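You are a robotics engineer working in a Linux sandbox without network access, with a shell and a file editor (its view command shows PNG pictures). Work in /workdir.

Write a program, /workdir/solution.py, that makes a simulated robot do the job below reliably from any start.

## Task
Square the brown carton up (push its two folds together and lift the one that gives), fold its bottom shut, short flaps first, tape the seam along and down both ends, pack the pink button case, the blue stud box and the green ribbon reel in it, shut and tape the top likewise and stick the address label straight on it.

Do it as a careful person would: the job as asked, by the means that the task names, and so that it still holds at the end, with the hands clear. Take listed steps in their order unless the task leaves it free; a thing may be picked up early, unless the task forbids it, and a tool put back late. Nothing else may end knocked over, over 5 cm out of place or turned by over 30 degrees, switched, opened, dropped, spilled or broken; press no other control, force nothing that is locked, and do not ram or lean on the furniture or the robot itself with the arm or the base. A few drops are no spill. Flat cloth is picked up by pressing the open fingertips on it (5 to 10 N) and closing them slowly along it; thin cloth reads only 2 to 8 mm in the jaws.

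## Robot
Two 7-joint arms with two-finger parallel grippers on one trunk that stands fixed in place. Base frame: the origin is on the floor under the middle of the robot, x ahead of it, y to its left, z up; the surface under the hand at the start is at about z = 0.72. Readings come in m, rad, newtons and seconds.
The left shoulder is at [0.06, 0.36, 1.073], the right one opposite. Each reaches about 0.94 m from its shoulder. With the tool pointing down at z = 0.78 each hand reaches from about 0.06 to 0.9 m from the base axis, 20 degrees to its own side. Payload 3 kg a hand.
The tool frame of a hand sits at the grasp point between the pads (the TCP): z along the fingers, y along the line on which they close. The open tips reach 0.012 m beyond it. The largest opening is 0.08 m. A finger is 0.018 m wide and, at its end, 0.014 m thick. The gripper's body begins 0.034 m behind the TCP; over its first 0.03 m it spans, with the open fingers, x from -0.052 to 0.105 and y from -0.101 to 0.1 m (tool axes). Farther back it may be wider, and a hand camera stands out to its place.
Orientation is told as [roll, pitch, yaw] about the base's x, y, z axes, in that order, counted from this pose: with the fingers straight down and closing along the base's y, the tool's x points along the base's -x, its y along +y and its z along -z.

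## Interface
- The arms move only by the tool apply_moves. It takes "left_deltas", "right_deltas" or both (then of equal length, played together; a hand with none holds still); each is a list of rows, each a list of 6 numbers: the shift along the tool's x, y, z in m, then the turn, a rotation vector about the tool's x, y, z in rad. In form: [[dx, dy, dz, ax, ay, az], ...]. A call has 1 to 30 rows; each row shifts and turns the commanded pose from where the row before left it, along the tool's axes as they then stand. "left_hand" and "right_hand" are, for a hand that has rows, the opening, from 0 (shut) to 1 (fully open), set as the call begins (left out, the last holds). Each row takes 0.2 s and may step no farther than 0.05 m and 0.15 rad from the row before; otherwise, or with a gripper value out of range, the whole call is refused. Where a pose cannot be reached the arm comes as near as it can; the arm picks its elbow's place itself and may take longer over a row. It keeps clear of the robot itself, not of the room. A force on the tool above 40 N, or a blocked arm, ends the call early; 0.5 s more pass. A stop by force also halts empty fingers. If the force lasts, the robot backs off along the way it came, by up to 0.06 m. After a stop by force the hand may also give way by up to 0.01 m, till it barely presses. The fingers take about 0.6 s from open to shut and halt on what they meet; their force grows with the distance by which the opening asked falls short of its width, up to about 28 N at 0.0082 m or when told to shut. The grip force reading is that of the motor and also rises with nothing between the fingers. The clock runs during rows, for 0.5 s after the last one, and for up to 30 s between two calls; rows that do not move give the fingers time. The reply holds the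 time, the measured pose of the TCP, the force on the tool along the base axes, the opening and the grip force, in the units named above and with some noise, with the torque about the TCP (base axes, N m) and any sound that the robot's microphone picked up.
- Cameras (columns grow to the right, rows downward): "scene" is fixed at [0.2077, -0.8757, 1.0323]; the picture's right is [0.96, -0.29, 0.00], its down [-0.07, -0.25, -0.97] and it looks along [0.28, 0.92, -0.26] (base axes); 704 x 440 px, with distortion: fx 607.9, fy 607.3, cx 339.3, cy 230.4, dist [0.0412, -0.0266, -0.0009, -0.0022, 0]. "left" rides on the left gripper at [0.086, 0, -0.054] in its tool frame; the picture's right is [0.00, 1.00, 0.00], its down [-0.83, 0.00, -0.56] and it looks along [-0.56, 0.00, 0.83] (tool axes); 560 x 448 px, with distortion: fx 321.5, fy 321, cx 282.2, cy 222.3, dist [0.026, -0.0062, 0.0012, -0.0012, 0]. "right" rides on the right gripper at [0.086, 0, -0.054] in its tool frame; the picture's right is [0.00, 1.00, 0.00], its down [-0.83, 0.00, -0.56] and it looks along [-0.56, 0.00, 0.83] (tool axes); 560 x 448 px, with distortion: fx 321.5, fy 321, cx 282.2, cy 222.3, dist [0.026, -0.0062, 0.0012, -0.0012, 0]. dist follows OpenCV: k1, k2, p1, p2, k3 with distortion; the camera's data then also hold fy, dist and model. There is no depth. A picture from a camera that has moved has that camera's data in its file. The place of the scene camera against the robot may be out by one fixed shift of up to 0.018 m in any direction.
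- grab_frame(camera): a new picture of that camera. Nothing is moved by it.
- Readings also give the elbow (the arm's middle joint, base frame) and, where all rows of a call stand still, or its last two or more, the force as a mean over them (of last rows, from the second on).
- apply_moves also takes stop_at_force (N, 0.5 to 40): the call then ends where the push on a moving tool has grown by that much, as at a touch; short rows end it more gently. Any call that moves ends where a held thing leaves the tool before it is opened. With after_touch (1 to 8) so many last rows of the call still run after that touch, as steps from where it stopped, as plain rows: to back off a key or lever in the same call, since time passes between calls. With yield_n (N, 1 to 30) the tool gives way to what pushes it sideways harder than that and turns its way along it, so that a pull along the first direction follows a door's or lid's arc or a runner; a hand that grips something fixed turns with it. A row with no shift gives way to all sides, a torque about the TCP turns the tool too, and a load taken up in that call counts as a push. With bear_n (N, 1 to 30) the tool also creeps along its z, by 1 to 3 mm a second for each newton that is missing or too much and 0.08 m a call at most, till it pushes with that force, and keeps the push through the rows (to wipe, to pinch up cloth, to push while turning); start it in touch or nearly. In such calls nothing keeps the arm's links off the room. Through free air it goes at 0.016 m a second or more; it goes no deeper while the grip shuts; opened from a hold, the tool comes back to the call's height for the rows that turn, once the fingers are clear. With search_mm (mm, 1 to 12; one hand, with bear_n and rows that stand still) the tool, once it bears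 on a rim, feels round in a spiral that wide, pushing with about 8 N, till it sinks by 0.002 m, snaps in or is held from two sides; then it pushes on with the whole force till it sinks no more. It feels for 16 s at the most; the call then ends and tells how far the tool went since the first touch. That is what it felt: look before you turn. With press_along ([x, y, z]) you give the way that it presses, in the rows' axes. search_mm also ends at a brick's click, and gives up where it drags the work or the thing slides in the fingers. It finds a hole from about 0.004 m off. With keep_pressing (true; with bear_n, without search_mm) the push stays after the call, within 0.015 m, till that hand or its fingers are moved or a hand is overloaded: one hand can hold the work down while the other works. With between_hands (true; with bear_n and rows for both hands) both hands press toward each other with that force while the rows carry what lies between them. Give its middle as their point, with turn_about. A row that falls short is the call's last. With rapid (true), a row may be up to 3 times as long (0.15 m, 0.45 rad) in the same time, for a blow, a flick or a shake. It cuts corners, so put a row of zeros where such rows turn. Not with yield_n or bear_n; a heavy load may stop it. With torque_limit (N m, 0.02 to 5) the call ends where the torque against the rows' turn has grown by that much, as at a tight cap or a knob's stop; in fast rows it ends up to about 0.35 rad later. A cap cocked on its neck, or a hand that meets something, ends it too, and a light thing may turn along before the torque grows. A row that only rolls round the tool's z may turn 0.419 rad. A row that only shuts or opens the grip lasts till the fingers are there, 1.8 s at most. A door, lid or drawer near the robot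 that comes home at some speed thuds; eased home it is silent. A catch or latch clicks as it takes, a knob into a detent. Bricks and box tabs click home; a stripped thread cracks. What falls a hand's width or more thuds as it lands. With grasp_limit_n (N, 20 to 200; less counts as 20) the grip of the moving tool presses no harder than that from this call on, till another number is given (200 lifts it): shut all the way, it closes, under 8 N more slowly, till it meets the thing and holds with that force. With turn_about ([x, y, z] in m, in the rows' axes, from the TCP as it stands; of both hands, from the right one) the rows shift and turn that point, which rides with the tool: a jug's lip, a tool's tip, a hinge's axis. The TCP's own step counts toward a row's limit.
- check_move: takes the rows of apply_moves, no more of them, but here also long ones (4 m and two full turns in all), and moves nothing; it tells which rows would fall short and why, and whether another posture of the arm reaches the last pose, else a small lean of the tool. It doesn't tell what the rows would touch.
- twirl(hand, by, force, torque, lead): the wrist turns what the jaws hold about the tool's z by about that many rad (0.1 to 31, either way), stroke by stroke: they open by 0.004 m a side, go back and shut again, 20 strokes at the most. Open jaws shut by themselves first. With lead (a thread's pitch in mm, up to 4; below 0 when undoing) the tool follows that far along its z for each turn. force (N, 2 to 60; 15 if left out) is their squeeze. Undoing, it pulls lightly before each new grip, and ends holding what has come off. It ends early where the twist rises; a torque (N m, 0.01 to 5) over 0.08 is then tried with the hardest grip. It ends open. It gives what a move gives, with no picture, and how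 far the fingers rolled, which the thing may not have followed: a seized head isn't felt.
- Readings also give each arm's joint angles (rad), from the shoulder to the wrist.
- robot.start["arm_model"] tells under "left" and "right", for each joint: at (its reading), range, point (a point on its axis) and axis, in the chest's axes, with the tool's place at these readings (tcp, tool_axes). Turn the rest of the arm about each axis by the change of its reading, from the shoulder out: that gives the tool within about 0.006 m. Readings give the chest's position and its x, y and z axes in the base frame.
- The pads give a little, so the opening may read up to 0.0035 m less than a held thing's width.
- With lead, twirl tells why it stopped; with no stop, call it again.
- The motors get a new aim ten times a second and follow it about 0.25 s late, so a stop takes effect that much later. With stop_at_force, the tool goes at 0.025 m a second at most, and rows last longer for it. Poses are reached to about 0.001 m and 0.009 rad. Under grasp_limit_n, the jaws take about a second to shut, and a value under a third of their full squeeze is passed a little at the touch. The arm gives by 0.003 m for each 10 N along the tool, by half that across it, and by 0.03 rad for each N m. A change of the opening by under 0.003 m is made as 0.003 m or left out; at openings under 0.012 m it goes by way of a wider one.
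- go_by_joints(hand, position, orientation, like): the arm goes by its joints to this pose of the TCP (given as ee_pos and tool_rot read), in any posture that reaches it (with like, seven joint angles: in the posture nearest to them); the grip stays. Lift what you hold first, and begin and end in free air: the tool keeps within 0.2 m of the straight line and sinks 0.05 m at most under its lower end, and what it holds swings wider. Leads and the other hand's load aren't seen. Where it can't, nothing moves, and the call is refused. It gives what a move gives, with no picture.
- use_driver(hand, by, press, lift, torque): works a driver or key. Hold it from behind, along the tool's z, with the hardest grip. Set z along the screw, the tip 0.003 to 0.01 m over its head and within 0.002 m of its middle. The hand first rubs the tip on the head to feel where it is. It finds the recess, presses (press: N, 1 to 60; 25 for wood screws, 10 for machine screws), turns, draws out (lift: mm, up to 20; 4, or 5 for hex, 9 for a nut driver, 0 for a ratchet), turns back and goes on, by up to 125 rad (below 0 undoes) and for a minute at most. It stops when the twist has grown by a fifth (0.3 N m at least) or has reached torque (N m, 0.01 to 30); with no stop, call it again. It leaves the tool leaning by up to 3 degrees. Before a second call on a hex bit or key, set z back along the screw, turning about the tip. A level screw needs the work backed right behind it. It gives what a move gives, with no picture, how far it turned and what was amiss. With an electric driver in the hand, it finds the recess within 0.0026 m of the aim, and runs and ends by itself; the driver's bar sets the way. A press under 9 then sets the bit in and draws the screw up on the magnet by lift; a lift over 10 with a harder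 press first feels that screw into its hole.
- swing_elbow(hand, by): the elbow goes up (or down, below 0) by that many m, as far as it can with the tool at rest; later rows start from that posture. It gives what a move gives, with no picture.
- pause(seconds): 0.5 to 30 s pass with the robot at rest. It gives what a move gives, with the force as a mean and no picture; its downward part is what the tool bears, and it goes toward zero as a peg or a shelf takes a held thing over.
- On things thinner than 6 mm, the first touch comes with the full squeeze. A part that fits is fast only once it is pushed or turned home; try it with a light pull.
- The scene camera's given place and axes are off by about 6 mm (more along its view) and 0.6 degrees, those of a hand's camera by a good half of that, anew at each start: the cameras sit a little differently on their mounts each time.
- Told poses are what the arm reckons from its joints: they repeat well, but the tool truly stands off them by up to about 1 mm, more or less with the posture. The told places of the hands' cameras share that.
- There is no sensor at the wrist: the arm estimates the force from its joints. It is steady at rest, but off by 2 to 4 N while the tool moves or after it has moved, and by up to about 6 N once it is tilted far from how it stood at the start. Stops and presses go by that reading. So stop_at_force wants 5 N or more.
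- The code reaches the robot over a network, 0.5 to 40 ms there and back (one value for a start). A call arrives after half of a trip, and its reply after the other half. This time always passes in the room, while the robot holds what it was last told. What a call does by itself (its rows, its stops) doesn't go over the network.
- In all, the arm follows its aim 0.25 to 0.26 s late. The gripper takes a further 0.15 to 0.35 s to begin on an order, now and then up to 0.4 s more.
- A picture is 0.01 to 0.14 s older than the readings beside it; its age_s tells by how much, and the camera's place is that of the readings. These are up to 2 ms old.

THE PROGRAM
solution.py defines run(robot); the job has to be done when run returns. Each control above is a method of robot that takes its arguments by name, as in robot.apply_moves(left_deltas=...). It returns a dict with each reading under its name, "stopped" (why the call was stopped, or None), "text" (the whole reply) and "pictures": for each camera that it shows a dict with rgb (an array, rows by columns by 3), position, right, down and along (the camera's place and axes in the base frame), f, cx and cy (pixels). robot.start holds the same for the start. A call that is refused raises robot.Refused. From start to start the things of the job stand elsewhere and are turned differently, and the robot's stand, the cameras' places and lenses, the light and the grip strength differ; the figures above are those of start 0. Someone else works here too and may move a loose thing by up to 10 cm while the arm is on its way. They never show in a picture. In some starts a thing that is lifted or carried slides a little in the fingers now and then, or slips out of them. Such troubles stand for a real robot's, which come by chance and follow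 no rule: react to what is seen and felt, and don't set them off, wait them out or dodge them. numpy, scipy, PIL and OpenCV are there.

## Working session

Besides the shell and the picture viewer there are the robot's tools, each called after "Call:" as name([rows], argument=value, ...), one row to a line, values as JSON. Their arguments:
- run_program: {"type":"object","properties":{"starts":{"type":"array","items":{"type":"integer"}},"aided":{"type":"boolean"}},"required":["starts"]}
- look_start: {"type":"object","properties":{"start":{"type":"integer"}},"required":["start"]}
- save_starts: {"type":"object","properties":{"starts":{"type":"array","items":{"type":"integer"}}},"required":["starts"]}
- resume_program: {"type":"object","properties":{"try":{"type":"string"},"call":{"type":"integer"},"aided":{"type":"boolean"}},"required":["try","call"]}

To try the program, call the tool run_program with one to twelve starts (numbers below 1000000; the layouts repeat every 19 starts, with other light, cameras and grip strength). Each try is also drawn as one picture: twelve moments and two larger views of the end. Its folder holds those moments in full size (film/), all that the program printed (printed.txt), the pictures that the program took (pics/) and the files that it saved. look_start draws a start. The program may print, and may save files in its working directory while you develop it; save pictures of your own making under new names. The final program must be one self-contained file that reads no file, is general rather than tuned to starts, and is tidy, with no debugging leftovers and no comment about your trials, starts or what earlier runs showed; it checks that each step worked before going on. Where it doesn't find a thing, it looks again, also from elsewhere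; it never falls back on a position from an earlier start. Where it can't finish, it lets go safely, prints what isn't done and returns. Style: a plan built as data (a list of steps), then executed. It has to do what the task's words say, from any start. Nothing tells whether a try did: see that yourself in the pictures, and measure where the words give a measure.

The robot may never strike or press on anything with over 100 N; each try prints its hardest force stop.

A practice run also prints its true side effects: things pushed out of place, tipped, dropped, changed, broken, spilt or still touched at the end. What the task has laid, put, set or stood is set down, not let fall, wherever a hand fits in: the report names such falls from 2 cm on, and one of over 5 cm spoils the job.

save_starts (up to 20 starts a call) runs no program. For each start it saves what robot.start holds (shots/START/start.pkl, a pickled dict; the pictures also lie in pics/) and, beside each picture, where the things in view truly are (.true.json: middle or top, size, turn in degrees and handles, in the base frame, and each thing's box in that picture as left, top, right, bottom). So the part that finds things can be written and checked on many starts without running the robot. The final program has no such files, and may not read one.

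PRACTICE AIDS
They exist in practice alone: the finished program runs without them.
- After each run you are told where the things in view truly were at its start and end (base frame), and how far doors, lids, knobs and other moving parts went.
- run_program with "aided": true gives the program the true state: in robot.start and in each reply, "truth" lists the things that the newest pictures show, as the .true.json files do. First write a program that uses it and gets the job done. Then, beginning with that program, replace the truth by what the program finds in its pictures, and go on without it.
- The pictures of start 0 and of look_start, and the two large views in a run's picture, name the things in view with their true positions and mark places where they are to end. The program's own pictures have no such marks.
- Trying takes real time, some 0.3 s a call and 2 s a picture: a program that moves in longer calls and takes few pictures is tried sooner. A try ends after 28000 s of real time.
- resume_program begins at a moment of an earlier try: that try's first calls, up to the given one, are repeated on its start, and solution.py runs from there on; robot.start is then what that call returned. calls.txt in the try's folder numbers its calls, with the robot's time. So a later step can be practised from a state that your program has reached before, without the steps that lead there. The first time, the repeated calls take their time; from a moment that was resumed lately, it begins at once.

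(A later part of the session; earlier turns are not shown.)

Call:
run_program(starts=[8,1,11,16], aided=true)

```text
start 8: the program ran to its end; ended at 256 s after 161 calls; force stops 0; side effects: none; picture: runs/082_start8/film.png
truly, at the start (base frame, m): brown carton middle [0.363, -0.041, 0.722], turned -88.0 degrees; pink button case middle [0.306, 0.15, 0.735], turned 86.0 degrees; brown carton inside top [0.321, -0.042, 0.793], turned -88.0 degrees; blue stud box middle [0.434, 0.137, 0.736], turned -11.0 degrees; green ribbon reel middle [0.577, -0.101, 0.734], turned -7.0 degrees; address label middle [0.553, 0.198, 0.795], turned -106.0 degrees; label feeder middle [0.578, 0.191, 0.757], turned -106.0 degrees; brown carton back top flap middle [0.452, -0.177, 0.731], turned to 0.0 degrees (shut 90.0, open 0.0); leaflet middle [0.743, -0.11, 0.853], turned -90.0 degrees; brown carton back wall middle [0.368, -0.181, 0.731], turned to 178.0 degrees (shut 90.0, open 0.0); brown carton front top flap middle [0.447, -0.038, 0.722], turned to 0.0 degrees (shut 90.0, open 0.0); brown carton left top flap middle [0.441, -0.003, 0.728], turned to 0.0 degrees (shut 90.0, open 0.0); red tape gun middle [0.467, -0.401, 0.749], turned 3.0 degrees; brown carton left wall middle [0.362, -0.006, 0.728], turned to 2.0 degrees (shut 90.0, open 0.0); brown carton back bottom flap middle [0.285, -0.184, 0.731], turned to 0.0 degrees (shut 90.0, open 0.0); brown carton front bottom flap middle [0.279, -0.044, 0.722], turned to 0.0 degrees (shut 90.0, open 0.0)
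truly, at the end (base frame, m): brown carton middle [0.373, 0.009, 0.738], turned -87.0 degrees; pink button case middle [0.305, 0.186, 0.735], turned 90.0 degrees; brown carton inside top [0.332, -0.004, 0.809], turned -87.0 degrees; blue stud box middle [0.434, 0.156, 0.736], turned -30.0 degrees; green ribbon reel middle [0.577, -0.021, 0.734], turned -7.0 degrees; address label middle [0.553, 0.198, 0.795], turned -106.0 degrees; brown carton left wall middle [0.371, 0.042, 0.758], turned to 8.8 degrees (shut 90.0, open 0.0); brown carton left top flap middle [0.451, 0.046, 0.758], turned to -0.0 degrees (shut 90.0, open 0.0); brown carton left bottom flap middle [0.291, 0.038, 0.758], turned to 0.0 degrees (shut 90.0, open 0.0); brown carton back bottom flap middle [0.297, -0.136, 0.742], turned to -0.0 degrees (shut 90.0, open 0.0); brown carton back wall middle [0.38, -0.132, 0.742], turned to 171.2 degrees (shut 90.0, open 0.0); brown carton front bottom flap middle [0.289, 0.004, 0.738], turned to 0.5 degrees (shut 90.0, open 0.0); brown carton front top flap middle [0.457, 0.013, 0.738], turned to 0.8 degrees (shut 90.0, open 0.0); brown carton back top flap middle [0.464, -0.127, 0.742], turned to 0.2 degrees (shut 90.0, open 0.0); label feeder middle [0.578, 0.191, 0.757], turned -106.0 degrees
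truly, parts that move: brown carton back top flap turns from 90 (shut) to 0 (open) degrees: 0 at the start, 0 to 0.2 on the way, 0.2 at the end; brown carton back wall turns from 90 (shut) to 0 (open) degrees: 178 at the start, 149.5 to 178 on the way, 171.2 at the end; brown carton front top flap turns from 90 (shut) to 0 (open) degrees: 0 at the start, 0 to 0.8 on the way, 0.8 at the end; brown carton left top flap turns from 90 (shut) to 0 (open) degrees: 0 at the start, 0 to 0 on the way, -0 at the end; brown carton left wall turns from 90 (shut) to 0 (open) degrees: 2 at the start, 2 to 30.5 on the way, 8.8 at the end; brown carton back bottom flap turns from 90 (shut) to 0 (open) degrees: 0 at the start, 0 to 0 on the way, -0 at the end; brown carton front bottom flap turns from 90 (shut) to 0 (open) degrees: 0 at the start, 0 to 0.5 on the way, 0.5 at the end; brown carton left bottom flap turns from 90 (shut) to 0 (open) degrees: 0 at the start, 0 to 0 on the way, 0 at the end

start 1: the program ran to its end; ended at 32 s after 27 calls; force stops 0; side effects: none; picture: runs/082_start1/film.png
truly, at the start (base frame, m): pink button case middle [0.371, 0.165, 0.735], turned 65.0 degrees; brown carton inside top [0.39, -0.116, 0.793], turned -76.0 degrees; blue stud box middle [0.483, 0.107, 0.736], turned 115.0 degrees; green ribbon reel middle [0.608, -0.098, 0.734], turned -102.0 degrees; address label middle [0.631, 0.156, 0.795], turned -110.0 degrees; label feeder middle [0.656, 0.147, 0.757], turned -110.0 degrees; brown carton back wall middle [0.465, -0.242, 0.731], turned to 178.0 degrees (shut 90.0, open 0.0); brown carton back top flap middle [0.546, -0.221, 0.731], turned to 0.0 degrees (shut 90.0, open 0.0); red tape gun middle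 [0.504, -0.43, 0.749], turned 3.0 degrees; brown carton back bottom flap middle [0.384, -0.262, 0.731], turned to 0.0 degrees (shut 90.0, open 0.0); brown carton front top flap middle [0.512, -0.086, 0.722], turned to 0.0 degrees (shut 90.0, open 0.0); brown carton front bottom flap middle [0.35, -0.126, 0.722], turned to 0.0 degrees (shut 90.0, open 0.0); brown carton left wall middle [0.422, -0.072, 0.728], turned to 2.0 degrees (shut 90.0, open 0.0); brown carton left top flap middle [0.5, -0.053, 0.728], turned to 0.0 degrees (shut 90.0, open 0.0); brown carton left bottom flap middle [0.345, -0.091, 0.728], turned to 0.0 degrees (shut 90.0, open 0.0); leaflet middle [0.793, -0.16, 0.853], turned -90.0 degrees
truly, at the end (base frame, m): pink button case middle [0.371, 0.165, 0.735], turned 65.0 degrees; brown carton inside top [0.39, -0.116, 0.793], turned -76.0 degrees; blue stud box middle [0.483, 0.107, 0.736], turned 115.0 degrees; green ribbon reel middle [0.608, -0.098, 0.734], turned -102.0 degrees; address label middle [0.631, 0.156, 0.795], turned -110.0 degrees; red tape gun middle [0.504, -0.43, 0.749], turned 3.0 degrees; brown carton back wall middle [0.465, -0.242, 0.731], turned to 178.0 degrees (shut 90.0, open 0.0); brown carton back bottom flap middle [0.384, -0.262, 0.731], turned to 0.0 degrees (shut 90.0, open 0.0); brown carton back top flap middle [0.546, -0.221, 0.731], turned to 0.0 degrees (shut 90.0, open 0.0); brown carton front bottom flap middle [0.35, -0.126, 0.722], turned to 0.0 degrees (shut 90.0, open 0.0); brown carton front top flap middle [0.512, -0.086, 0.722], turned to 0.0 degrees (shut 90.0, open 0.0); brown carton left wall middle [0.422, -0.072, 0.728], turned to 2.0 degrees (shut 90.0, open 0.0); red thread cone middle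 [0.632, -0.568, 0.774], turned -90.0 degrees; blue thread cone middle [0.552, -0.61, 0.774], turned -90.0 degrees; brown carton left bottom flap middle [0.345, -0.091, 0.728], turned to 0.0 degrees (shut 90.0, open 0.0); brown carton left top flap middle [0.5, -0.053, 0.728], turned to 0.0 degrees (shut 90.0, open 0.0)
truly, parts that move: brown carton back wall turns from 90 (shut) to 0 (open) degrees: 178 at the start, 178 to 178 on the way, 178 at the end; brown carton back top flap turns from 90 (shut) to 0 (open) degrees: 0 at the start, 0 to 0 on the way, 0 at the end; brown carton back bottom flap turns from 90 (shut) to 0 (open) degrees: 0 at the start, 0 to 0 on the way, 0 at the end; brown carton front top flap turns from 90 (shut) to 0 (open) degrees: 0 at the start, 0 to 0 on the way, 0 at the end; brown carton front bottom flap turns from 90 (shut) to 0 (open) degrees: 0 at the start, 0 to 0 on the way, 0 at the end; brown carton left wall turns from 90 (shut) to 0 (open) degrees: 2 at the start, 2 to 2 on the way, 2 at the end; brown carton left top flap turns from 90 (shut) to 0 (open) degrees: 0 at the start, 0 to 0 on the way, 0 at the end; brown carton left bottom flap turns from 90 (shut) to 0 (open) degrees: 0 at the start, 0 to 0 on the way, 0 at the end

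start 11: the program ran to its end; ended at 37 s after 26 calls; force stops 0; side effects: none; picture: runs/082_start11/film.png
truly, at the start (base frame, m): brown carton middle [0.488, -0.144, 0.722], turned -88.0 degrees; pink button case middle [0.484, 0.016, 0.735], turned 172.0 degrees; brown carton inside top [0.446, -0.145, 0.793], turned -88.0 degrees; blue stud box middle [0.47, 0.094, 0.736], turned 172.0 degrees; green ribbon reel middle [0.654, -0.007, 0.734], turned 152.0 degrees; address label middle [0.697, 0.121, 0.795], turned -91.0 degrees; brown carton back top flap middle [0.576, -0.281, 0.731], turned to 0.0 degrees (shut 90.0, open 0.0); brown carton back wall middle [0.492, -0.284, 0.731], turned to 178.0 degrees (shut 90.0, open 0.0); red tape gun middle [0.555, -0.477, 0.749], turned 9.0 degrees; leaflet middle [0.843, -0.21, 0.853], turned -90.0 degrees; brown carton front top flap middle [0.572, -0.142, 0.722], turned to 0.0 degrees (shut 90.0, open 0.0); label feeder middle [0.723, 0.12, 0.757], turned -91.0 degrees; brown carton left top flap middle [0.567, -0.107, 0.728], turned to 0.0 degrees (shut 90.0, open 0.0); brown carton back bottom flap middle [0.408, -0.286, 0.731], turned to 0.0 degrees (shut 90.0, open 0.0); brown carton left wall middle [0.487, -0.109, 0.728], turned to 2.0 degrees (shut 90.0, open 0.0); brown carton front bottom flap middle [0.404, -0.146, 0.722], turned to 0.0 degrees (shut 90.0, open 0.0)
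truly, at the end (base frame, m): brown carton middle [0.488, -0.144, 0.722], turned -88.0 degrees; pink button case middle [0.484, 0.016, 0.735], turned 172.0 degrees; brown carton inside top [0.446, -0.145, 0.793], turned -88.0 degrees; blue stud box middle [0.47, 0.094, 0.736], turned 172.0 degrees; green ribbon reel middle [0.654, -0.007, 0.734], turned 152.0 degrees; address label middle [0.697, 0.121, 0.795], turned -91.0 degrees; brown carton back wall middle [0.492, -0.284, 0.731], turned to 178.0 degrees (shut 90.0, open 0.0); brown carton back bottom flap middle [0.408, -0.286, 0.731], turned to 0.0 degrees (shut 90.0, open 0.0); brown carton back top flap middle [0.576, -0.281, 0.731], turned to 0.0 degrees (shut 90.0, open 0.0); red tape gun middle [0.555, -0.477, 0.749], turned 9.0 degrees; brown carton front bottom flap middle [0.404, -0.146, 0.722], turned to 0.0 degrees (shut 90.0, open 0.0); brown carton left wall middle [0.487, -0.109, 0.728], turned to 2.0 degrees (shut 90.0, open 0.0); brown carton front top flap middle [0.572, -0.142, 0.722], turned to 0.0 degrees (shut 90.0, open 0.0); brown carton left bottom flap middle [0.407, -0.111, 0.728], turned to 0.0 degrees (shut 90.0, open 0.0); brown carton left top flap middle [0.567, -0.107, 0.728], turned to 0.0 degrees (shut 90.0, open 0.0)
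truly, parts that move: brown carton back top flap turns from 90 (shut) to 0 (open) degrees: 0 at the start, 0 to 0 on the way, 0 at the end; brown carton back wall turns from 90 (shut) to 0 (open) degrees: 178 at the start, 178 to 178 on the way, 178 at the end; brown carton front top flap turns from 90 (shut) to 0 (open) degrees: 0 at the start, 0 to 0 on the way, 0 at the end; brown carton left top flap turns from 90 (shut) to 0 (open) degrees: 0 at the start, 0 to 0 on the way, 0 at the end; brown carton back bottom flap turns from 90 (shut) to 0 (open) degrees: 0 at the start, 0 to 0 on the way, 0 at the end; brown carton left wall turns from 90 (shut) to 0 (open) degrees: 2 at the start, 2 to 2 on the way, 2 at the end; brown carton front bottom flap turns from 90 (shut) to 0 (open) degrees: 0 at the start, 0 to 0 on the way, 0 at the end; brown carton left bottom flap turns from 90 (shut) to 0 (open) degrees: 0 at the start, 0 to 0 on the way, 0 at the end

start 16: the program ran to its end; ended at 146 s after 101 calls; force stops 0; side effects: none; picture: runs/082_start16/film.png
truly, at the start (base frame, m): brown carton middle [0.397, -0.105, 0.722], turned -84.0 degrees; pink button case middle [0.308, 0.106, 0.735], turned -179.0 degrees; brown carton inside top [0.356, -0.11, 0.793], turned -84.0 degrees; blue stud box middle [0.413, 0.121, 0.736], turned 164.0 degrees; green ribbon reel middle [0.577, 0.012, 0.734], turned -59.0 degrees; address label middle [0.585, 0.147, 0.795], turned -80.0 degrees; leaflet middle [0.743, -0.16, 0.853], turned -90.0 degrees; label feeder middle [0.611, 0.152, 0.757], turned -80.0 degrees; brown carton back top flap middle [0.496, -0.235, 0.731], turned to 0.0 degrees (shut 90.0, open 0.0); red tape gun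 middle [0.463, -0.451, 0.749], turned 2.0 degrees; brown carton back wall middle [0.413, -0.244, 0.731], turned to 178.0 degrees (shut 90.0, open 0.0); brown carton front top flap middle [0.481, -0.096, 0.722], turned to 0.0 degrees (shut 90.0, open 0.0); brown carton left top flap middle [0.473, -0.062, 0.728], turned to 0.0 degrees (shut 90.0, open 0.0); red thread cone middle [0.582, -0.568, 0.774], turned -90.0 degrees; brown carton back bottom flap middle [0.33, -0.254, 0.731], turned to 0.0 degrees (shut 90.0, open 0.0); brown carton left wall middle [0.394, -0.07, 0.728], turned to 2.0 degrees (shut 90.0, open 0.0)
truly, at the end (base frame, m): brown carton middle [0.374, -0.04, 0.722], turned -87.0 degrees; pink button case middle [0.308, 0.106, 0.735], turned -179.0 degrees; brown carton inside top [0.332, -0.042, 0.794], turned -87.0 degrees; blue stud box middle [0.429, 0.111, 0.736], turned 151.0 degrees; green ribbon reel middle [0.577, 0.012, 0.734], turned -59.0 degrees; address label middle [0.585, 0.147, 0.795], turned -80.0 degrees; brown carton back bottom flap middle [0.298, -0.183, 0.746], turned to 0.1 degrees (shut 90.0, open 0.0); brown carton back wall middle [0.382, -0.178, 0.746], turned to 171.6 degrees (shut 90.0, open 0.0); brown carton left wall middle [0.372, -0.004, 0.736], turned to 8.4 degrees (shut 90.0, open 0.0); brown carton left top flap middle [0.452, 0.001, 0.736], turned to 0.2 degrees (shut 90.0, open 0.0); brown carton left bottom flap middle [0.292, -0.009, 0.736], turned to 0.2 degrees (shut 90.0, open 0.0); brown carton back top flap middle [0.466, -0.173, 0.746], turned to 0.0 degrees (shut 90.0, open 0.0); brown carton front top flap middle [0.458, -0.035, 0.722], turned to -0.0 degrees (shut 90.0, open 0.0); brown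 carton front bottom flap middle [0.29, -0.045, 0.722], turned to -0.0 degrees (shut 90.0, open 0.0); label feeder middle [0.611, 0.152, 0.757], turned -80.0 degrees
truly, parts that move: brown carton back top flap turns from 90 (shut) to 0 (open) degrees: 0 at the start, 0 to 0 on the way, 0 at the end; brown carton back wall turns from 90 (shut) to 0 (open) degrees: 178 at the start, 149.7 to 178 on the way, 171.6 at the end; brown carton front top flap turns from 90 (shut) to 0 (open) degrees: 0 at the start, 0 to 0.1 on the way, -0 at the end; brown carton left top flap turns from 90 (shut) to 0 (open) degrees: 0 at the start, 0 to 0.2 on the way, 0.2 at the end; brown carton back bottom flap turns from 90 (shut) to 0 (open) degrees: 0 at the start, 0 to 0.1 on the way, 0.1 at the end; brown carton left wall turns from 90 (shut) to 0 (open) degrees: 2 at the start, 2 to 30.3 on the way, 8.4 at the end; brown carton left bottom flap turns from 90 (shut) to 0 (open) degrees: 0 at the start, 0 to 0.2 on the way, 0.2 at the end; brown carton front bottom flap turns from 90 (shut) to 0 (open) degrees: 0 at the start, 0 to 0.1 on the way, -0 at the end
```

```bash
cd /workdir; for s in 8 1 11 16; do echo "--- $s"; cat runs/082_start$s/log.txt | cut -c1-220; done
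```

```text
--- 8
== 0 @0 t=0 (0s) look the table over
   (17 rubber pad 0.412 -0.522 0.724 -90.0 -> 0.417 -0.610 0.724 -90.0 t0)
   (21 rubber pad 0.417 -0.610 0.724 -90.0 -> 0.412 -0.522 0.724 -90.0 t0)
   places 0.375 -0.018 3 | 0.400 -0.128 -16 | 0.440 -0.128 0
== 1 @26 t=28 (66s) move the pink button case out of the way
   see 31 pink button case off 0 0 0.0  
   (35 pink button case 0.306 0.150 0.735 86.0 -> 0.330 0.231 0.735 85.0 t0)
   MOVED 35 pink button case 0.082 -0.018 0.000 0.000 0.000 -0.017
   (40 pink button case 0.330 0.231 0.735 85.0 -> 0.334 0.245 0.735 85.0 t0)
   see 40 pink button case off 97 -21 -1.0  
   (59 pink button case 0.334 0.245 0.735 85.0 -> 0.305 0.186 0.735 90.0 t0)
== 2 @59 t=86 (156s) move the blue stud box out of the way
   see 63 blue stud box off 0 0 -0.0  
   (79 blue stud box 0.434 0.137 0.736 -11.0 -> 0.434 0.156 0.736 -30.0 t0)
== 3 @79 t=114 (204s) move the green ribbon reel out of the way
   see 84 green ribbon reel off 0 0 -0.0  
   (98 green ribbon reel 0.577 -0.101 0.734 -7.0 -> 0.577 -0.021 0.734 -7.0 t0)
== 4 @98 t=145 (251s) slide the flat carton to where there is room
   see 106 flat carton off -0 0 0.0  [2.0, 178.0]
   REFUSED 109 go_by_joints: it found no way there; nothing moved right -0.21 -1.48 0.20 2.38 -0.78 -0.28 0.14
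   see 124 flat carton off -0 -1 0.0  [2.0, 178.0]
== 5 @125 t=189 (309s) square the carton up
   heard 136 ['thud']
Could not square the carton up: the squared carton is not to be seen
== end @160 t=256 (403s)
--- 1
== 0 @0 t=0 (0s) look the table over
   (17 rubber pad 0.462 -0.572 0.724 -90.0 -> 0.467 -0.660 0.724 -90.0 t0)
   places 0.398 -0.054 3 | 0.418 -0.139 -19 | 0.458 -0.139 0
== 1 @26 t=28 (56s) move the pink button case out of the way
== 2 @27 t=28 (58s) move the blue stud box out of the way
Could not move the blue stud box out of the way: there is no other place for the blue stud box
== end @27 t=28 (63s)
--- 11
== 0 @0 t=0 (0s) look the table over
   places 0.468 -0.087 3 | 0.480 -0.172 -27 | 0.520 -0.172 0
== 1 @26 t=29 (72s) move the pink button case out of the way
Could not move the pink button case out of the way: there is no other place for the pink button case
== end @26 t=29 (77s)
--- 16
== 0 @0 t=0 (0s) look the table over
   places 0.375 -0.070 3 | 0.400 -0.155 -16 | 0.440 -0.155 0
== 1 @26 t=29 (60s) move the pink button case out of the way
== 2 @27 t=29 (62s) move the blue stud box out of the way
   travel 29 left 1 off 0.20
   see 32 blue stud box off -0 0 0.0  
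   (46 blue stud box 0.413 0.121 0.736 164.0 -> 0.429 0.111 0.736 151.0 t0)
== 3 @46 t=58 (112s) move the green ribbon reel out of the way
== 4 @47 t=58 (114s) slide the flat carton to where there is room
   see 54 flat carton off 0 0 -0.0  [2.0, 178.0]
   see 70 flat carton off 1 -2 1.0  [2.0, 178.0]
== 5 @71 t=92 (174s) square the carton up
   heard 81 ['thud']
Could not square the carton up: the squared carton is not to be seen
== end @101 t=146 (255s)
```

```bash
cd /workdir; sed -n 125,140p runs/082_start8/calls.txt; sed -n 28,40p runs/082_start8/calls.txt; grep -ln "arc(" src/old/*.py; grep -n "134" src/old/*.py | cut -c1-260
```

```text
125 189.0 s grab_frame
126 190.7 s go_by_joints
127 192.4 s go_by_joints
128 194.2 s go_by_joints
129 195.8 s go_by_joints
130 197.5 s go_by_joints
131 200.8 s apply_moves
132 200.8 s grab_frame
133 200.8 s grab_frame
134 203.2 s apply_moves
135 208.3 s apply_moves
136 211.6 s apply_moves
137 218.1 s apply_moves
138 222.6 s apply_moves
139 225.1 s pause
140 229.6 s apply_moves
28 38.5 s go_by_joints
29 40.1 s go_by_joints
30 41.2 s apply_moves
31 41.2 s grab_frame
32 43.0 s go_by_joints
33 44.7 s go_by_joints
34 47.4 s apply_moves
35 47.4 s grab_frame
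36 49.8 s apply_moves
37 51.5 s go_by_joints
38 53.2 s go_by_joints
39 54.5 s apply_moves
40 54.5 s grab_frame
```

View /workdir/runs/082_start8/film.png

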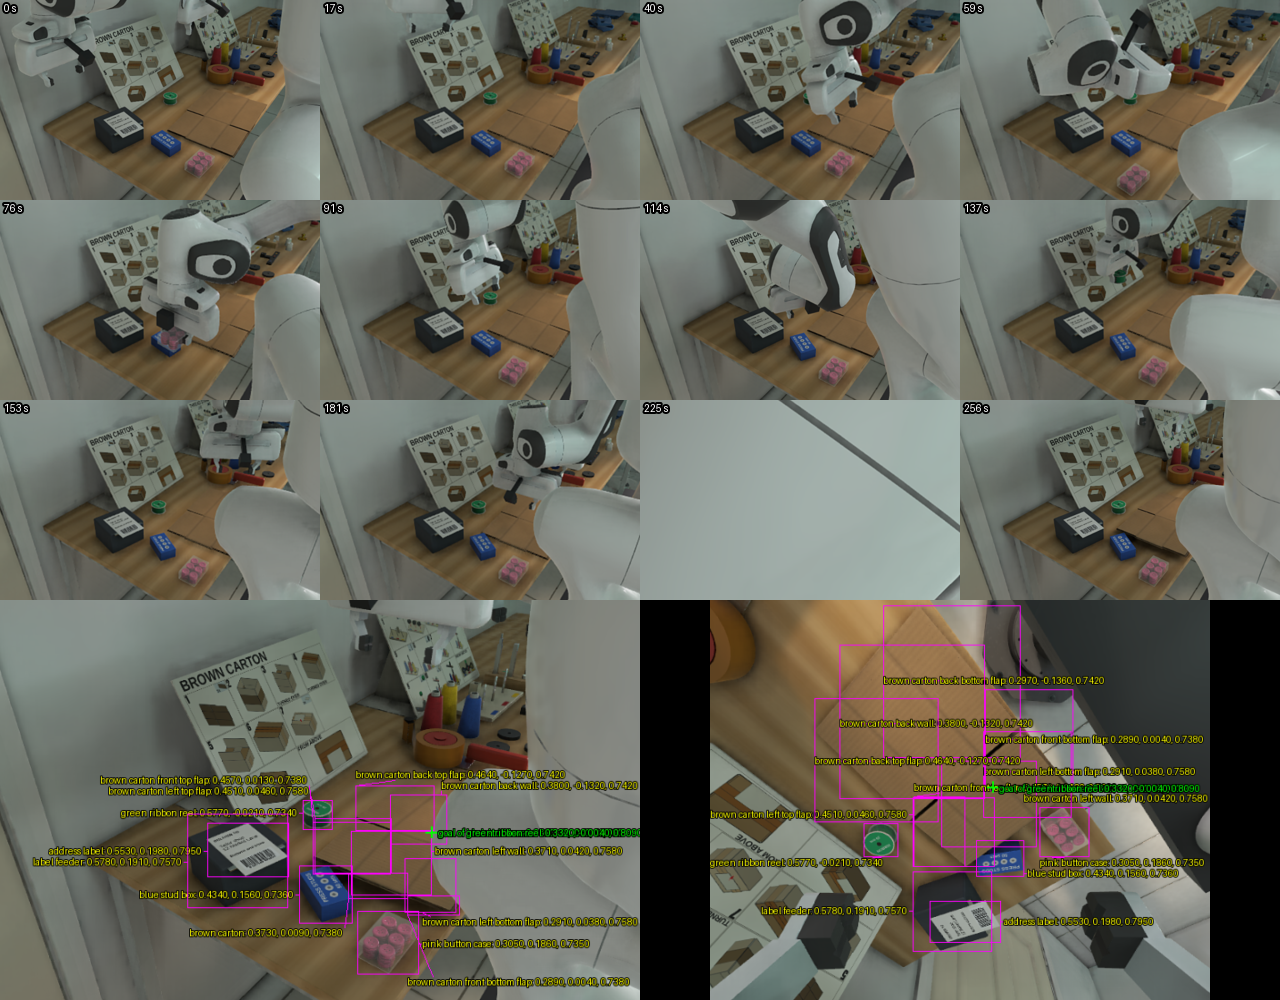

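```bash
cd /workdir; grep -ln "0\.245\|\.245" src/old/*.py; ls -la runs/017*/ | head; grep -n "0.14" src/old/x[0-3].py | cut -c1-250; ls dev; cat runs/017*/log.txt runs/017*/printed.txt 2>/dev/null | cut -c1-200 | head -70
```

```text
total 1416
drwxr-xr-x   4 agent agent    4096 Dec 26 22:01 .
drwxr-xr-x 105 agent agent    4096 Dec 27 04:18 ..
-rw-r--r--   1 agent agent    1253 Jan  1  1970 calls.txt
-rw-r--r--   1 agent agent    6326 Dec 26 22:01 cmds.pkl
drwxr-xr-x   2 agent agent    4096 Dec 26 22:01 film
-rw-r--r--   1 agent agent 1406086 Jan  1  1970 film.png
-rw-r--r--   1 agent agent    1252 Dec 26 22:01 log.txt
drwxr-xr-x   2 agent agent    4096 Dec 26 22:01 pics
-rw-r--r--   1 agent agent       0 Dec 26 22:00 printed.txt
src/old/x1.py:11:    G = truth_room(rig, (0.743, -0.11), (0.467, -0.401, 3), pink=(0.301, 0.167, 93), blue=(0.436, 0.146, -21), reel=(0.577, -0.101, 0), feeder=(0.578, 0.195, -110))
src/old/x1.py:18:    path = [shift(z=0.14) @ G @ grip, G @ grip]
src/old/x1.py:22:    # first quarter turn: carton frame at the middle of its body (0.147 x 0.169)
src/old/x2.py:4:    G = truth_room(rig, (0.743, -0.11), (0.467, -0.401, 3), pink=(0.301, 0.167, 93), blue=(0.436, 0.146, -21), reel=(0.577, -0.101, 0), feeder=(0.578, 0.195, -110))
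src/old/x3.py:9:    G = truth_room(rig, (0.743, -0.11), (0.467, -0.401, 3), pink=(0.301, 0.167, 93), blue=(0.436, 0.146, -21), reel=(0.577, -0.101, 0), feeder=(0.578, 0.195, -110))
src/old/x3.py:15:    B = [(-90, 0.055, -0.002), (-60, 0.06, -0.005), (-30, 0.09, -0.01), (-20, 0.14, -0.01)]
src/old/x3.py:24:    P = [(0, 0.14, -0.005), (0, 0.055, -0.025)] + [(a, 0.052, -0.002) for a in range(0, -106, -15)]
arm.py
cam.py
e1.py
e10.py
e11.py
e12.py
e13.py
e14.py
e15.py
e16.py
e17.py
e18.py
e19.py
e2.py
e20.py
e21.py
e3.py
e4.py
e5.py
e6.py
e7.py
e8.py
e9.py
ik.py
k1.py
k2.py
k3.py
k4.py
k5.py
k6.py
kin.py
last.sh
lay.py
lib0.py
lib1.py
mont.py
  [43] t=50.0 J left p=[0.5004 0.2502 1.0002] q=[0.225, -0.185, 0.019, 2.477, 0.003, 0.85, 0.246] None
  [44] r p=0.365 -0.137 0.883 e=-0.3 1.2 1.2 0.3d F=-0.6 -0.3 0.8 g=0.048 q=0.13 -0.14 0.54 2.79 0.15 0.47 2.06
  [45] r p=0.365 -0.138 0.877 e=-0.1 1.1 2.9 0.2d F=-0.9 -1.8 4.0 g=0.048 q=0.12 -0.12 0.54 2.80 0.13 0.45 2.07
* 47 79 bb=0 bt=0 bw=101 fb=0 ft=0 lb=0 lt=0 lw=79 rb=-0 rw=79 [0.362, -0.052, 0.722] -88.0 0 []
  [48] r p=0.363 -0.086 0.877 e=0.0 1.8 2.6 0.2d F=-1.4 1.4 8.0 g=0.048 q=-0.65 -0.13 1.43 2.69 0.28 0.48 2.07
* 50 100 bb=0 bt=0 bw=80 fb=0 ft=0 lb=0 lt=0 lw=100 rb=-0 rw=100 [0.362, -0.052, 0.722] -88.0 0 []
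  [51] r p=0.362 -0.041 0.860 e=-0.0 1.1 1.9 0.1d F=1.6 0.3 3.7 g=0.048
* 53 120 bb=0 bt=0 bw=60 fb=0 ft=0 lb=-0 lt=-0 lw=120 rb=-0 [0.362, -0.053, 0.722] -88.0 0 []
  STOP 54 stopped in row 9 (right hand): the force on the tool passed its limit at 52 N (the reading
  [54] r p=0.361 -0.040 0.838 e=0.0 0.0 0.0 0.0d F=-0.1 1.0 3.0 g=0.048
* 56 144 bb=0 bt=0 bw=45 fb=0 ft=0 lb=-0 lt=-0 lw=135 rb=-0 rt=-0 rw=135 [0.363, -0.081, 0.722] -87.0 0 []
  [57] r p=0.366 -0.152 0.958 e=0.7 -0.2 -1.4 0.2d F=1.0 -0.1 -0.4 g=0.048
* 59 rel bb=0 bt=0 bw=94 fb=0 ft=0 lb=-0 lt=-0 lw=86 rb=-0 rw=86 [0.364, -0.1, 0.722] -87.0 0 []
```

```bash
cd /workdir; for r in 01[0-6]*; do :; done; for r in runs/01[2-6]*; do echo "## $r"; cat $r/log.txt 2>/dev/null| cut -c1-170 | head -34; done; grep -n "0.14\|0.245" dev/e*.py | cut -c1-200 | head -30
```

```text
## runs/012_start8
  [1] l p=[0.4506 0.2499 1.0002] e=[ 0.6 -0.1  0.2] 0.1d F=[ 1.  -2.7 -1.4] g=0.08 q=[ 0.27 -0.35 -0.07  2.66  0.32  0.81 -1.59]
  [2] l p=[0.3802 0.1231 0.8899] e=[ 0.2  0.2 -0.3] 0.2d F=[-0.7 -1.8 -1. ] g=0.08 q=[ 0.54 -0.11  0.12  2.79  0.65  0.36 -1.51]
  [3] r p=[ 0.3753 -0.0057  0.9751] e=[-0.6 -0.2  0.1] 0.3d F=[ 3.   3.3 -1.5] g=0.0218 q=[ 0.56  0.08 -0.1   2.68  1.96  1.42  0.18]
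    over [-0.05, -0.31, 0.12] []
* 4 over {'back b': 0.0, 'back t': 0.0, 'back wall': 178.0, 'front b': 0.0, 'front t': 0.0, 'left b': 0.0, 'left t': 0.0, 'left wall': 2.0} [0.363, -0.041, 0.722] -88.0 0
    ['red tape gun']
  [5] r p=[ 0.3755 -0.0055  0.9348] e=[-0.4 -0.  -0.2] 0.3d F=[ 3.4  2.3 -1.1] g=0.0218 q=[ 0.55  0.21 -0.1   2.64  1.97  1.48  0.1 ]
  [6] r p=[ 0.3757 -0.0049  0.9281] e=[-0.2  0.6  3.6] 0.3d F=[2.3 3.5 8.6] g=0.0218 q=[ 0.55  0.24 -0.09  2.63  1.97  1.48  0.08]
    press [-0.46, -0.04, 0.31] []
* 7 press {'back b': 0.0, 'back t': 0.0, 'back wall': 178.0, 'front b': 0.0, 'front t': 0.0, 'left b': 0.0, 'left t': 0.0, 'left wall': 2.0} [0.363, -0.041, 0.722] -88.0 
    ['red tape gun']
  [8] r p=[ 0.3517 -0.006   0.9281] e=[0.8 0.4 3.6] 0.5d F=[5.9 3.7 8.4] g=0.0218 q=[ 0.56  0.2  -0.08  2.7   2.    1.48  0.04]
    drag [-0.24, -0.38, 0.23] []
* 9 drag {'back b': 0.0, 'back t': 0.0, 'back wall': 178.0, 'front b': 0.0, 'front t': 0.0, 'left b': 0.0, 'left t': 0.0, 'left wall': 2.0} [0.363, -0.041, 0.722] -88.0 0
    ['red tape gun']
  [10] r p=[ 0.3014 -0.0079  0.9278] e=[0.5 0.4 3.3] 0.5d F=[4.2 3.3 9.6] g=0.0218 q=[ 0.58  0.13 -0.03  2.82  2.07  1.48 -0.01]
    drag [-0.6, -0.25, 0.25] []
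* 11 drag {'back b': 0.0, 'back t': 0.0, 'back wall': 178.0, 'front b': 0.1, 'front t': 0.0, 'left b': 0.3, 'left t': 0.0, 'left wall': 2.0} [0.363, -0.041, 0.722] -88.0 
    ['red tape gun']
  [12] r p=[ 0.3003 -0.0086  0.9651] e=[-0.6 -0.3  0.1] 0.3d F=[ 2.9  3.4 -1.1] g=0.0218 q=[ 0.59 -0.03 -0.02  2.86  2.07  1.42  0.1 ]
    lift [-0.26, -0.08, 0.13] []
* 13 lift {'back b': 0.0, 'back t': 0.0, 'back wall': 178.0, 'front b': 0.0, 'front t': 0.0, 'left b': 0.4, 'left t': 0.0, 'left wall': 2.0} [0.363, -0.041, 0.722] -88.0 
    ['red tape gun']
## runs/013_start8
  [1] l p=0.358 0.084 0.750 e=0.1 -0.3 -0.3 0.1d F=2.0 -2.3 -2.4 g=0.048
  [1] r p=0.373 -0.309 0.749 e=-0.2 0.3 0.3 0.1d F=1.4 -1.4 -0.3 g=0.048
  [2] l p=0.358 0.085 0.735 e=0.1 0.1 0.3 0.0d F=1.5 -2.7 -0.1 g=0.048
  [2] r p=0.373 -0.309 0.737 e=-0.1 0.2 0.6 0.1d F=0.7 -0.8 1.3 g=0.048
  [3] l p=0.359 0.073 0.733 e=-0.2 6.9 0.8 0.6d F=0.8 17.1 5.8 g=0.048
  [3] r p=0.372 -0.298 0.737 e=-0.8 -7.4 1.2 0.7d F=2.6 -18.0 0.1 g=0.048
  [4] l p=0.358 0.077 0.734 e=-0.8 2.9 -1.1 0.3d F=0.6 5.1 -1.9 g=0.048
  [4] r p=0.372 -0.281 0.803 e=-0.4 -1.7 1.2 0.1d F=2.4 -8.5 0.3 g=0.048 q=0.32 0.09 -0.04 2.84 1.23 0.36 0.61
* 5 30 bb=0 bt=0 bw=158 fb=0 ft=0 lb=0 lt=0 lw=22 [0.362, -0.038, 0.728] -88.0 3 []
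  [6] l p=0.358 0.076 0.735 e=-0.0 0.7 -1.4 0.3d F=1.7 2.0 -2.4 g=0.048
  [6] r p=0.371 -0.266 0.823 e=-0.4 0.1 0.9 0.0d F=1.6 -3.8 1.1 g=0.048 q=0.34 0.01 -0.03 2.87 1.13 0.37 0.76
* 7 40 bb=0 bt=0 bw=139 fb=0 ft=0 lb=0 lt=0 lw=41 [0.363, -0.041, 0.725] -88.0 1 []
  [8] l p=0.358 0.079 0.735 e=-0.0 0.9 -1.5 0.2d F=0.4 0.6 -1.3 g=0.048
  [8] r p=0.370 -0.239 0.847 e=-0.6 -0.5 0.8 0.1d F=0.3 -5.6 0.1 g=0.048 q=0.37 -0.09 0.01 2.90 1.02 0.39 0.95
* 9 55 bb=0 bt=0 bw=126 fb=0 ft=0 lb=0 lt=0 lw=54 [0.363, -0.039, 0.725] -88.0 1 []
  [10] l p=0.358 0.079 0.736 e=-0.0 0.7 -1.3 0.2d F=0.3 -0.4 -1.1 g=0.048
  [10] r p=0.369 -0.206 0.864 e=-0.4 0.1 1.0 0.1d F=1.2 -2.2 0.8 g=0.048 q=0.40 -0.13 0.07 2.89 0.97 0.40 1.09
* 11 70 bb=0 bt=0 bw=109 fb=0 lb=0 lt=0 lw=71 rb=-0 rt=-0 rw=71 [0.363, -0.04, 0.725] -88.0 2 []
  [12] r p=0.368 -0.189 0.870 e=-1.0 -0.7 1.4 0.0d F=2.7 -5.7 0.5 g=0.048 q=0.42 -0.14 0.10 2.88 0.96 0.40 1.16
* 14 80 bb=0 bt=0 bw=102 fb=0 lb=0 lt=0 lw=78 rb=-0 rt=-0 rw=78 [0.363, -0.043, 0.722] -88.0 0 []
## runs/014_start8
  [15] l p=0.359 0.081 0.737 e=0.6 2.9 0.1 1.1d F=-1.1 7.0 1.6 g=0.048
  [15] r p=0.368 -0.176 0.873 e=-0.2 -1.3 2.6 0.2d F=1.0 -7.0 3.7 g=0.048 q=0.43 -0.14 0.12 2.87 0.96 0.39 1.19
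* 17 92 bb=0 bt=0 bw=92 fb=0 lb=0 rb=-0 rt=-0 rw=88 None None None []
  [18] r p=0.367 -0.245 0.892 e=-0.8 0.6 1.1 0.1d F=2.2 -0.3 -0.6 g=0.048 q=0.29 -0.29 0.03 2.95 0.76 0.51 1.17
* 20 rel bb=0 bt=0 bw=147 fb=0 lb=0 rb=-0 [0.363, -0.042, 0.722] -88.0 0 []
  [21] r p=0.367 -0.205 0.869 e=-0.7 -0.0 1.1 0.2d F=0.6 -3.1 -1.4 g=0.048 q=0.40 -0.16 0.07 2.90 0.95 0.41 1.12
  [22] l p=0.358 0.078 0.736 e=-0.1 0.5 -1.1 0.3d F=1.6 -1.5 0.2 g=0.048
  [22] r p=0.367 -0.163 0.869 e=-0.8 0.1 1.6 0.1d F=1.8 -0.1 0.7 g=0.048 q=0.46 -0.11 0.14 2.85 1.00 0.37 1.19
* 24 103 bb=0 bt=0 bw=147 fb=0 ft=0 lb=0 lt=0 lw=33 rb=-0 [0.363, -0.042, 0.722] -88.0 0 []
  [25] r p=0.367 -0.233 0.889 e=-0.6 0.3 2.0 0.1d F=2.1 -0.7 0.0 g=0.048 q=0.31 -0.27 0.04 2.94 0.80 0.49 1.17
* 27 rel bb=0 bt=0 bw=147 fb=0 lb=0 rb=-0 [0.363, -0.042, 0.722] -88.0 0 []
  [28] r p=0.366 -0.194 0.866 e=-1.3 -0.1 2.2 0.1d F=3.0 -1.4 -0.1 g=0.048 q=0.42 -0.13 0.09 2.88 0.98 0.39 1.12
  [29] l p=0.358 0.078 0.736 e=-0.1 0.5 -1.1 0.3d F=1.3 -2.0 -1.8 g=0.048
  [29] r p=0.366 -0.153 0.862 e=-0.9 1.0 1.6 0.1d F=0.6 -0.7 0.8 g=0.048
* 31 112 bb=0 bt=0 bw=147 fb=0 ft=0 lb=0 lt=0 lw=33 rb=-0 [0.363, -0.042, 0.722] -88.0 0 []
  [32] r p=0.366 -0.223 0.882 e=-1.4 0.9 1.5 0.1d F=1.9 0.1 0.9 g=0.048 q=0.39 -0.24 0.01 2.94 0.83 0.45 1.17
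* 34 rel bb=0 bt=0 bw=147 fb=0 lb=0 rb=-0 [0.363, -0.042, 0.722] -88.0 0 []
  [35] r p=0.366 -0.184 0.859 e=-1.0 0.2 1.6 0.1d F=1.5 -0.5 -0.4 g=0.048 q=0.49 -0.09 0.06 2.87 1.03 0.36 1.11
  [36] l p=0.358 0.078 0.736 e=-0.1 0.5 -1.1 0.3d F=-0.2 -3.2 -2.4 g=0.048
  [36] r p=0.365 -0.146 0.854 e=-1.7 0.8 2.0 0.1d F=-0.4 -1.2 0.9 g=0.048
* 38 120 bb=0 bt=0 bw=147 fb=0 ft=0 lb=0 lt=0 lw=33 rb=-0 [0.363, -0.042, 0.722] -88.0 0 []
  [39] r p=0.365 -0.216 0.874 e=-1.8 0.6 2.3 0.1d F=1.7 -0.1 -0.2 g=0.048 q=0.41 -0.20 0.02 2.92 0.89 0.43 1.14
* 41 rel bb=0 bt=0 bw=147 fb=0 lb=0 rb=-0 [0.363, -0.042, 0.722] -88.0 0 []
  [42] r p=0.366 -0.176 0.851 e=-1.4 0.5 1.7 0.1d F=0.3 -1.2 -0.7 g=0.048 q=0.51 -0.05 0.07 2.85 1.09 0.34 1.07
## runs/015_start8
  [18] l p=0.359 0.082 0.737 e=0.6 4.6 -0.2 1.6d F=-1.2 13.4 -1.2 g=0.048
  [18] r p=0.369 -0.170 0.873 e=0.7 -1.6 5.7 0.2d F=1.5 -10.2 14.7 g=0.048 q=0.44 -0.13 0.13 2.86 0.97 0.39 1.20
* 20 98 bb=0 bt=0 bw=89 fb=0 ft=0 lb=0 lt=0 lw=91 rb=-0 rt=-0 rw=91 [0.364, -0.055, 0.722] -88.0 0 []
  [21] l p=0.358 0.082 0.736 e=0.1 3.8 -1.1 1.3d F=0.0 12.7 -1.3 g=0.048
  [21] r p=0.369 -0.164 0.872 e=1.1 -1.9 7.6 0.3d F=0.7 -7.0 19.0 g=0.048 q=0.45 -0.12 0.13 2.85 0.99 0.38 1.20
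* 23 104 bb=0 bt=0 bw=83 fb=0 ft=0 lb=0 lt=0 lw=97 rb=-0 rt=-0 rw=97 [0.364, -0.064, 0.722] -88.0 0 []
  [24] l p=0.358 0.079 0.736 e=-0.0 1.1 -1.2 0.3d F=0.8 1.9 -3.3 g=0.048
  [24] r p=0.368 -0.153 0.864 e=0.6 1.1 5.1 0.4d F=2.3 1.0 11.0 g=0.048
* 26 112 bb=0 bt=0 bw=66 fb=0 ft=0 lb=0 lt=0 lw=114 rb=-0 rt=-0 rw=114 [0.364, -0.089, 0.724] -88.0 2 []
  [27] l p=0.358 0.079 0.736 e=-0.0 1.1 -1.1 0.5d F=1.4 2.5 -1.2 g=0.048
  [27] r p=0.367 -0.147 0.853 e=0.2 -0.4 2.2 0.3d F=0.9 -3.2 4.0 g=0.048
* 29 120 bb=0 bt=0 bw=53 ft=0 lb=0 lt=0 lw=127 rb=-0 rt=-0 rw=127 [0.364, -0.106, 0.73] -88.0 4 []
  [30] r p=0.367 -0.166 0.867 e=-0.3 0.2 1.8 0.1d F=1.4 -0.4 1.7 g=0.048 q=0.45 -0.10 0.13 2.85 1.01 0.37 1.18
* 32 rel bb=0 bt=0 bw=71 fb=0 ft=0 lb=0 lt=0 lw=109 rb=-0 rt=-0 rw=109 [0.364, -0.094, 0.722] -88.0 0 []
  [33] r p=0.367 -0.196 0.882 e=0.2 0.4 1.5 0.1d F=0.8 0.0 0.8 g=0.048 q=0.39 -0.20 0.10 2.90 0.89 0.43 1.20
* 35 rel bb=0 bt=0 bw=111 fb=0 ft=0 lb=0 lt=0 lw=69 rb=-0 [0.363, -0.081, 0.722] -88.0 0 []
  [36] r p=0.367 -0.246 0.902 e=-0.4 0.4 1.3 0.1d F=1.4 1.1 0.0 g=0.048 q=0.26 -0.34 0.04 2.96 0.72 0.55 1.20
* 38 rel bb=0 bt=0 bw=112 fb=0 ft=0 lb=0 lt=0 lw=68 rb=-0 rt=-0 rw=68 [0.363, -0.081, 0.722] -88.0 0 []
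## runs/016_start8
  [28] l p=0.358 0.239 0.987 e=-0.8 1.2 0.4 0.3d F=-0.4 -2.2 -0.5 g=0.048 q=-2.20 0.90 2.28 2.96 -0.39 0.77 -0.99
* 30 left off bb=0 bt=0 bw=66 fb=0 ft=0 lb=0 lt=0 lw=114 rb=-0 rt=-0 rw=114 [0.364, -0.089, 0.722] -88.0 0 []
[ 0.3669 -0.1416  0.8505]
  [31] r p=0.367 -0.138 0.851 e=-0.4 0.1 1.8 0.1d F=1.7 -0.5 2.2 g=0.048
* 33 130 bb=0 bt=0 bw=61 fb=0 ft=0 lb=0 lt=0 lw=119 rb=-0 rt=-0 rw=119 [0.364, -0.081, 0.722] -88.0 0 []
  [34] r p=0.367 -0.123 0.818 e=-0.4 0.2 1.5 0.2d F=1.1 -1.2 2.3 g=0.048
* 36 148 bb=0 bt=0 bw=47 fb=0 ft=0 lt=0 lw=133 rb=-0 rt=-0 rw=133 [0.363, -0.08, 0.722] -88.0 0 []
  [37] r p=0.367 -0.182 0.903 e=-0.2 0.6 1.3 0.1d F=1.2 -1.1 -0.6 g=0.048 q=0.38 -0.27 0.13 2.90 0.81 0.49 1.31
* 39 rel bb=0 bt=0 bw=101 fb=0 ft=0 lb=0 lt=0 lw=79 rb=-0 rt=-0 rw=79 [0.362, -0.052, 0.722] -88.0 0 []
  [40] r p=0.367 -0.232 0.963 e=-0.3 0.7 0.8 0.2d F=1.3 0.0 0.7 g=0.048 q=0.25 -0.54 0.04 2.93 0.56 0.74 1.40
* 42 rel bb=0 bt=0 bw=101 fb=0 lb=0 lt=0 lw=79 rb=-0 rt=-0 rw=79 [0.362, -0.052, 0.722] -88.0 0 []
* 45 later bb=0 bt=0 bw=101 fb=0 lb=0 lt=0 lw=79 rb=-0 rt=-0 rw=79 [0.362, -0.052, 0.722] -88.0 0 []
dev/e10.py:10:    b.path(left=[L(0.098, 0.003, 8), L(0.100, 0.003, 8), L(0.103, 0.004, 8), L(0.105, 0.004, 8)], right=[arc(5, 0.133), arc(10, 0.135), arc(20, 0.139), arc(30, 0.140)], step=0.004, hold=
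dev/e10.py:11:    b.path(left=[L(0.104, 0.009, 22)], right=[arc(40, 0.140)], step=0.004, hold=1); b.show(40, 'right')
dev/e11.py:10:    b.path(left=[L(0.100, 0.003, 8), L(0.101, 0.003, 8), L(0.103, 0.004, 8), L(0.105, 0.004, 8)], right=[arc(5, 0.135), arc(10, 0.136), arc(20, 0.139), arc(30, 0.140)], step=0.004, hold=
dev/e11.py:11:    b.path(left=[L(0.104, 0.009, 22)], right=[arc(40, 0.140)], step=0.004, hold=1); b.show(40, 'right')
dev/e11.py:12:    b.path(left=[L(0.108, 0.009, 22)], right=[arc(a, 0.14) for a in (50, 60, 70, 80, 90)], step=0.006, hold=1); b.show(90, 'right', 'scene')
dev/e12.py:10:    b.path(left=[L(0.100, 0.003, 8), L(0.101, 0.003, 8), L(0.103, 0.004, 8), L(0.105, 0.004, 8)], right=[arc(5, 0.135), arc(10, 0.136), arc(20, 0.139), arc(30, 0.140)], step=0.004, hold=
dev/e12.py:11:    b.path(left=[L(0.104, 0.009, 22)], right=[arc(40, 0.140)], step=0.004, hold=1); b.show(40, 'right')
dev/e12.py:12:    b.path(left=[L(0.108, 0.009, 22)], right=[arc(a, 0.14) for a in (50, 60, 70, 80, 90)], step=0.006, hold=1); b.show(90, 'right', 'scene')
dev/e16.py:4:    Rg = rot(Z, 3); o = V(0.467, -0.401, 0.749) - Rg @ V(-0.1415, 0.0505, 0); gp = V(-0.182, 0.033, 0)
dev/e16.py:5:    b.path(left=[(c + V(-0.08, 0.0, 0.16), rpy(0, 0, -20)), (c + V(-0.03, 0.1, 0.16), rpy(0, 0, -90))], right=[(c + V(0.08, -0.05, 0.14), R0), (c + V(0.03, -0.25, 0.12), R0)], lh=1.0, rh=
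dev/e2.py:13:    for a, r in ((15, 0.138), (20, 0.140), (30, 0.141), (45, 0.141), (58, 0.141)):
dev/e6.py:12:    b.path(left=[L(0.098, 0.003, 8), L(0.100, 0.003, 8), L(0.103, 0.004, 8), L(0.105, 0.004, 8)], right=[arc(5, 0.133), arc(10, 0.135), arc(20, 0.139), arc(30, 0.140)], step=0.004, hold=1
dev/e6.py:14:    b.path(left=[L(0.104, 0.009, 22)], right=[arc(40, 0.140)], step=0.004, hold=1); b.show(40, 'right')
dev/e6.py:16:        b.path(left=[L(0.106, 0.009, 22)], right=[arc(a, 0.140)], step=0.006, hold=1); b.show(a, 'right')
dev/e6.py:19:        b.path(right=[Rr(-0.105 - 0.14 * math.cos(t) + sh, 0.0035 + 0.139 * math.sin(t), 20)], step=0.004, hold=1); b.show(a, 'right', 'scene')
```

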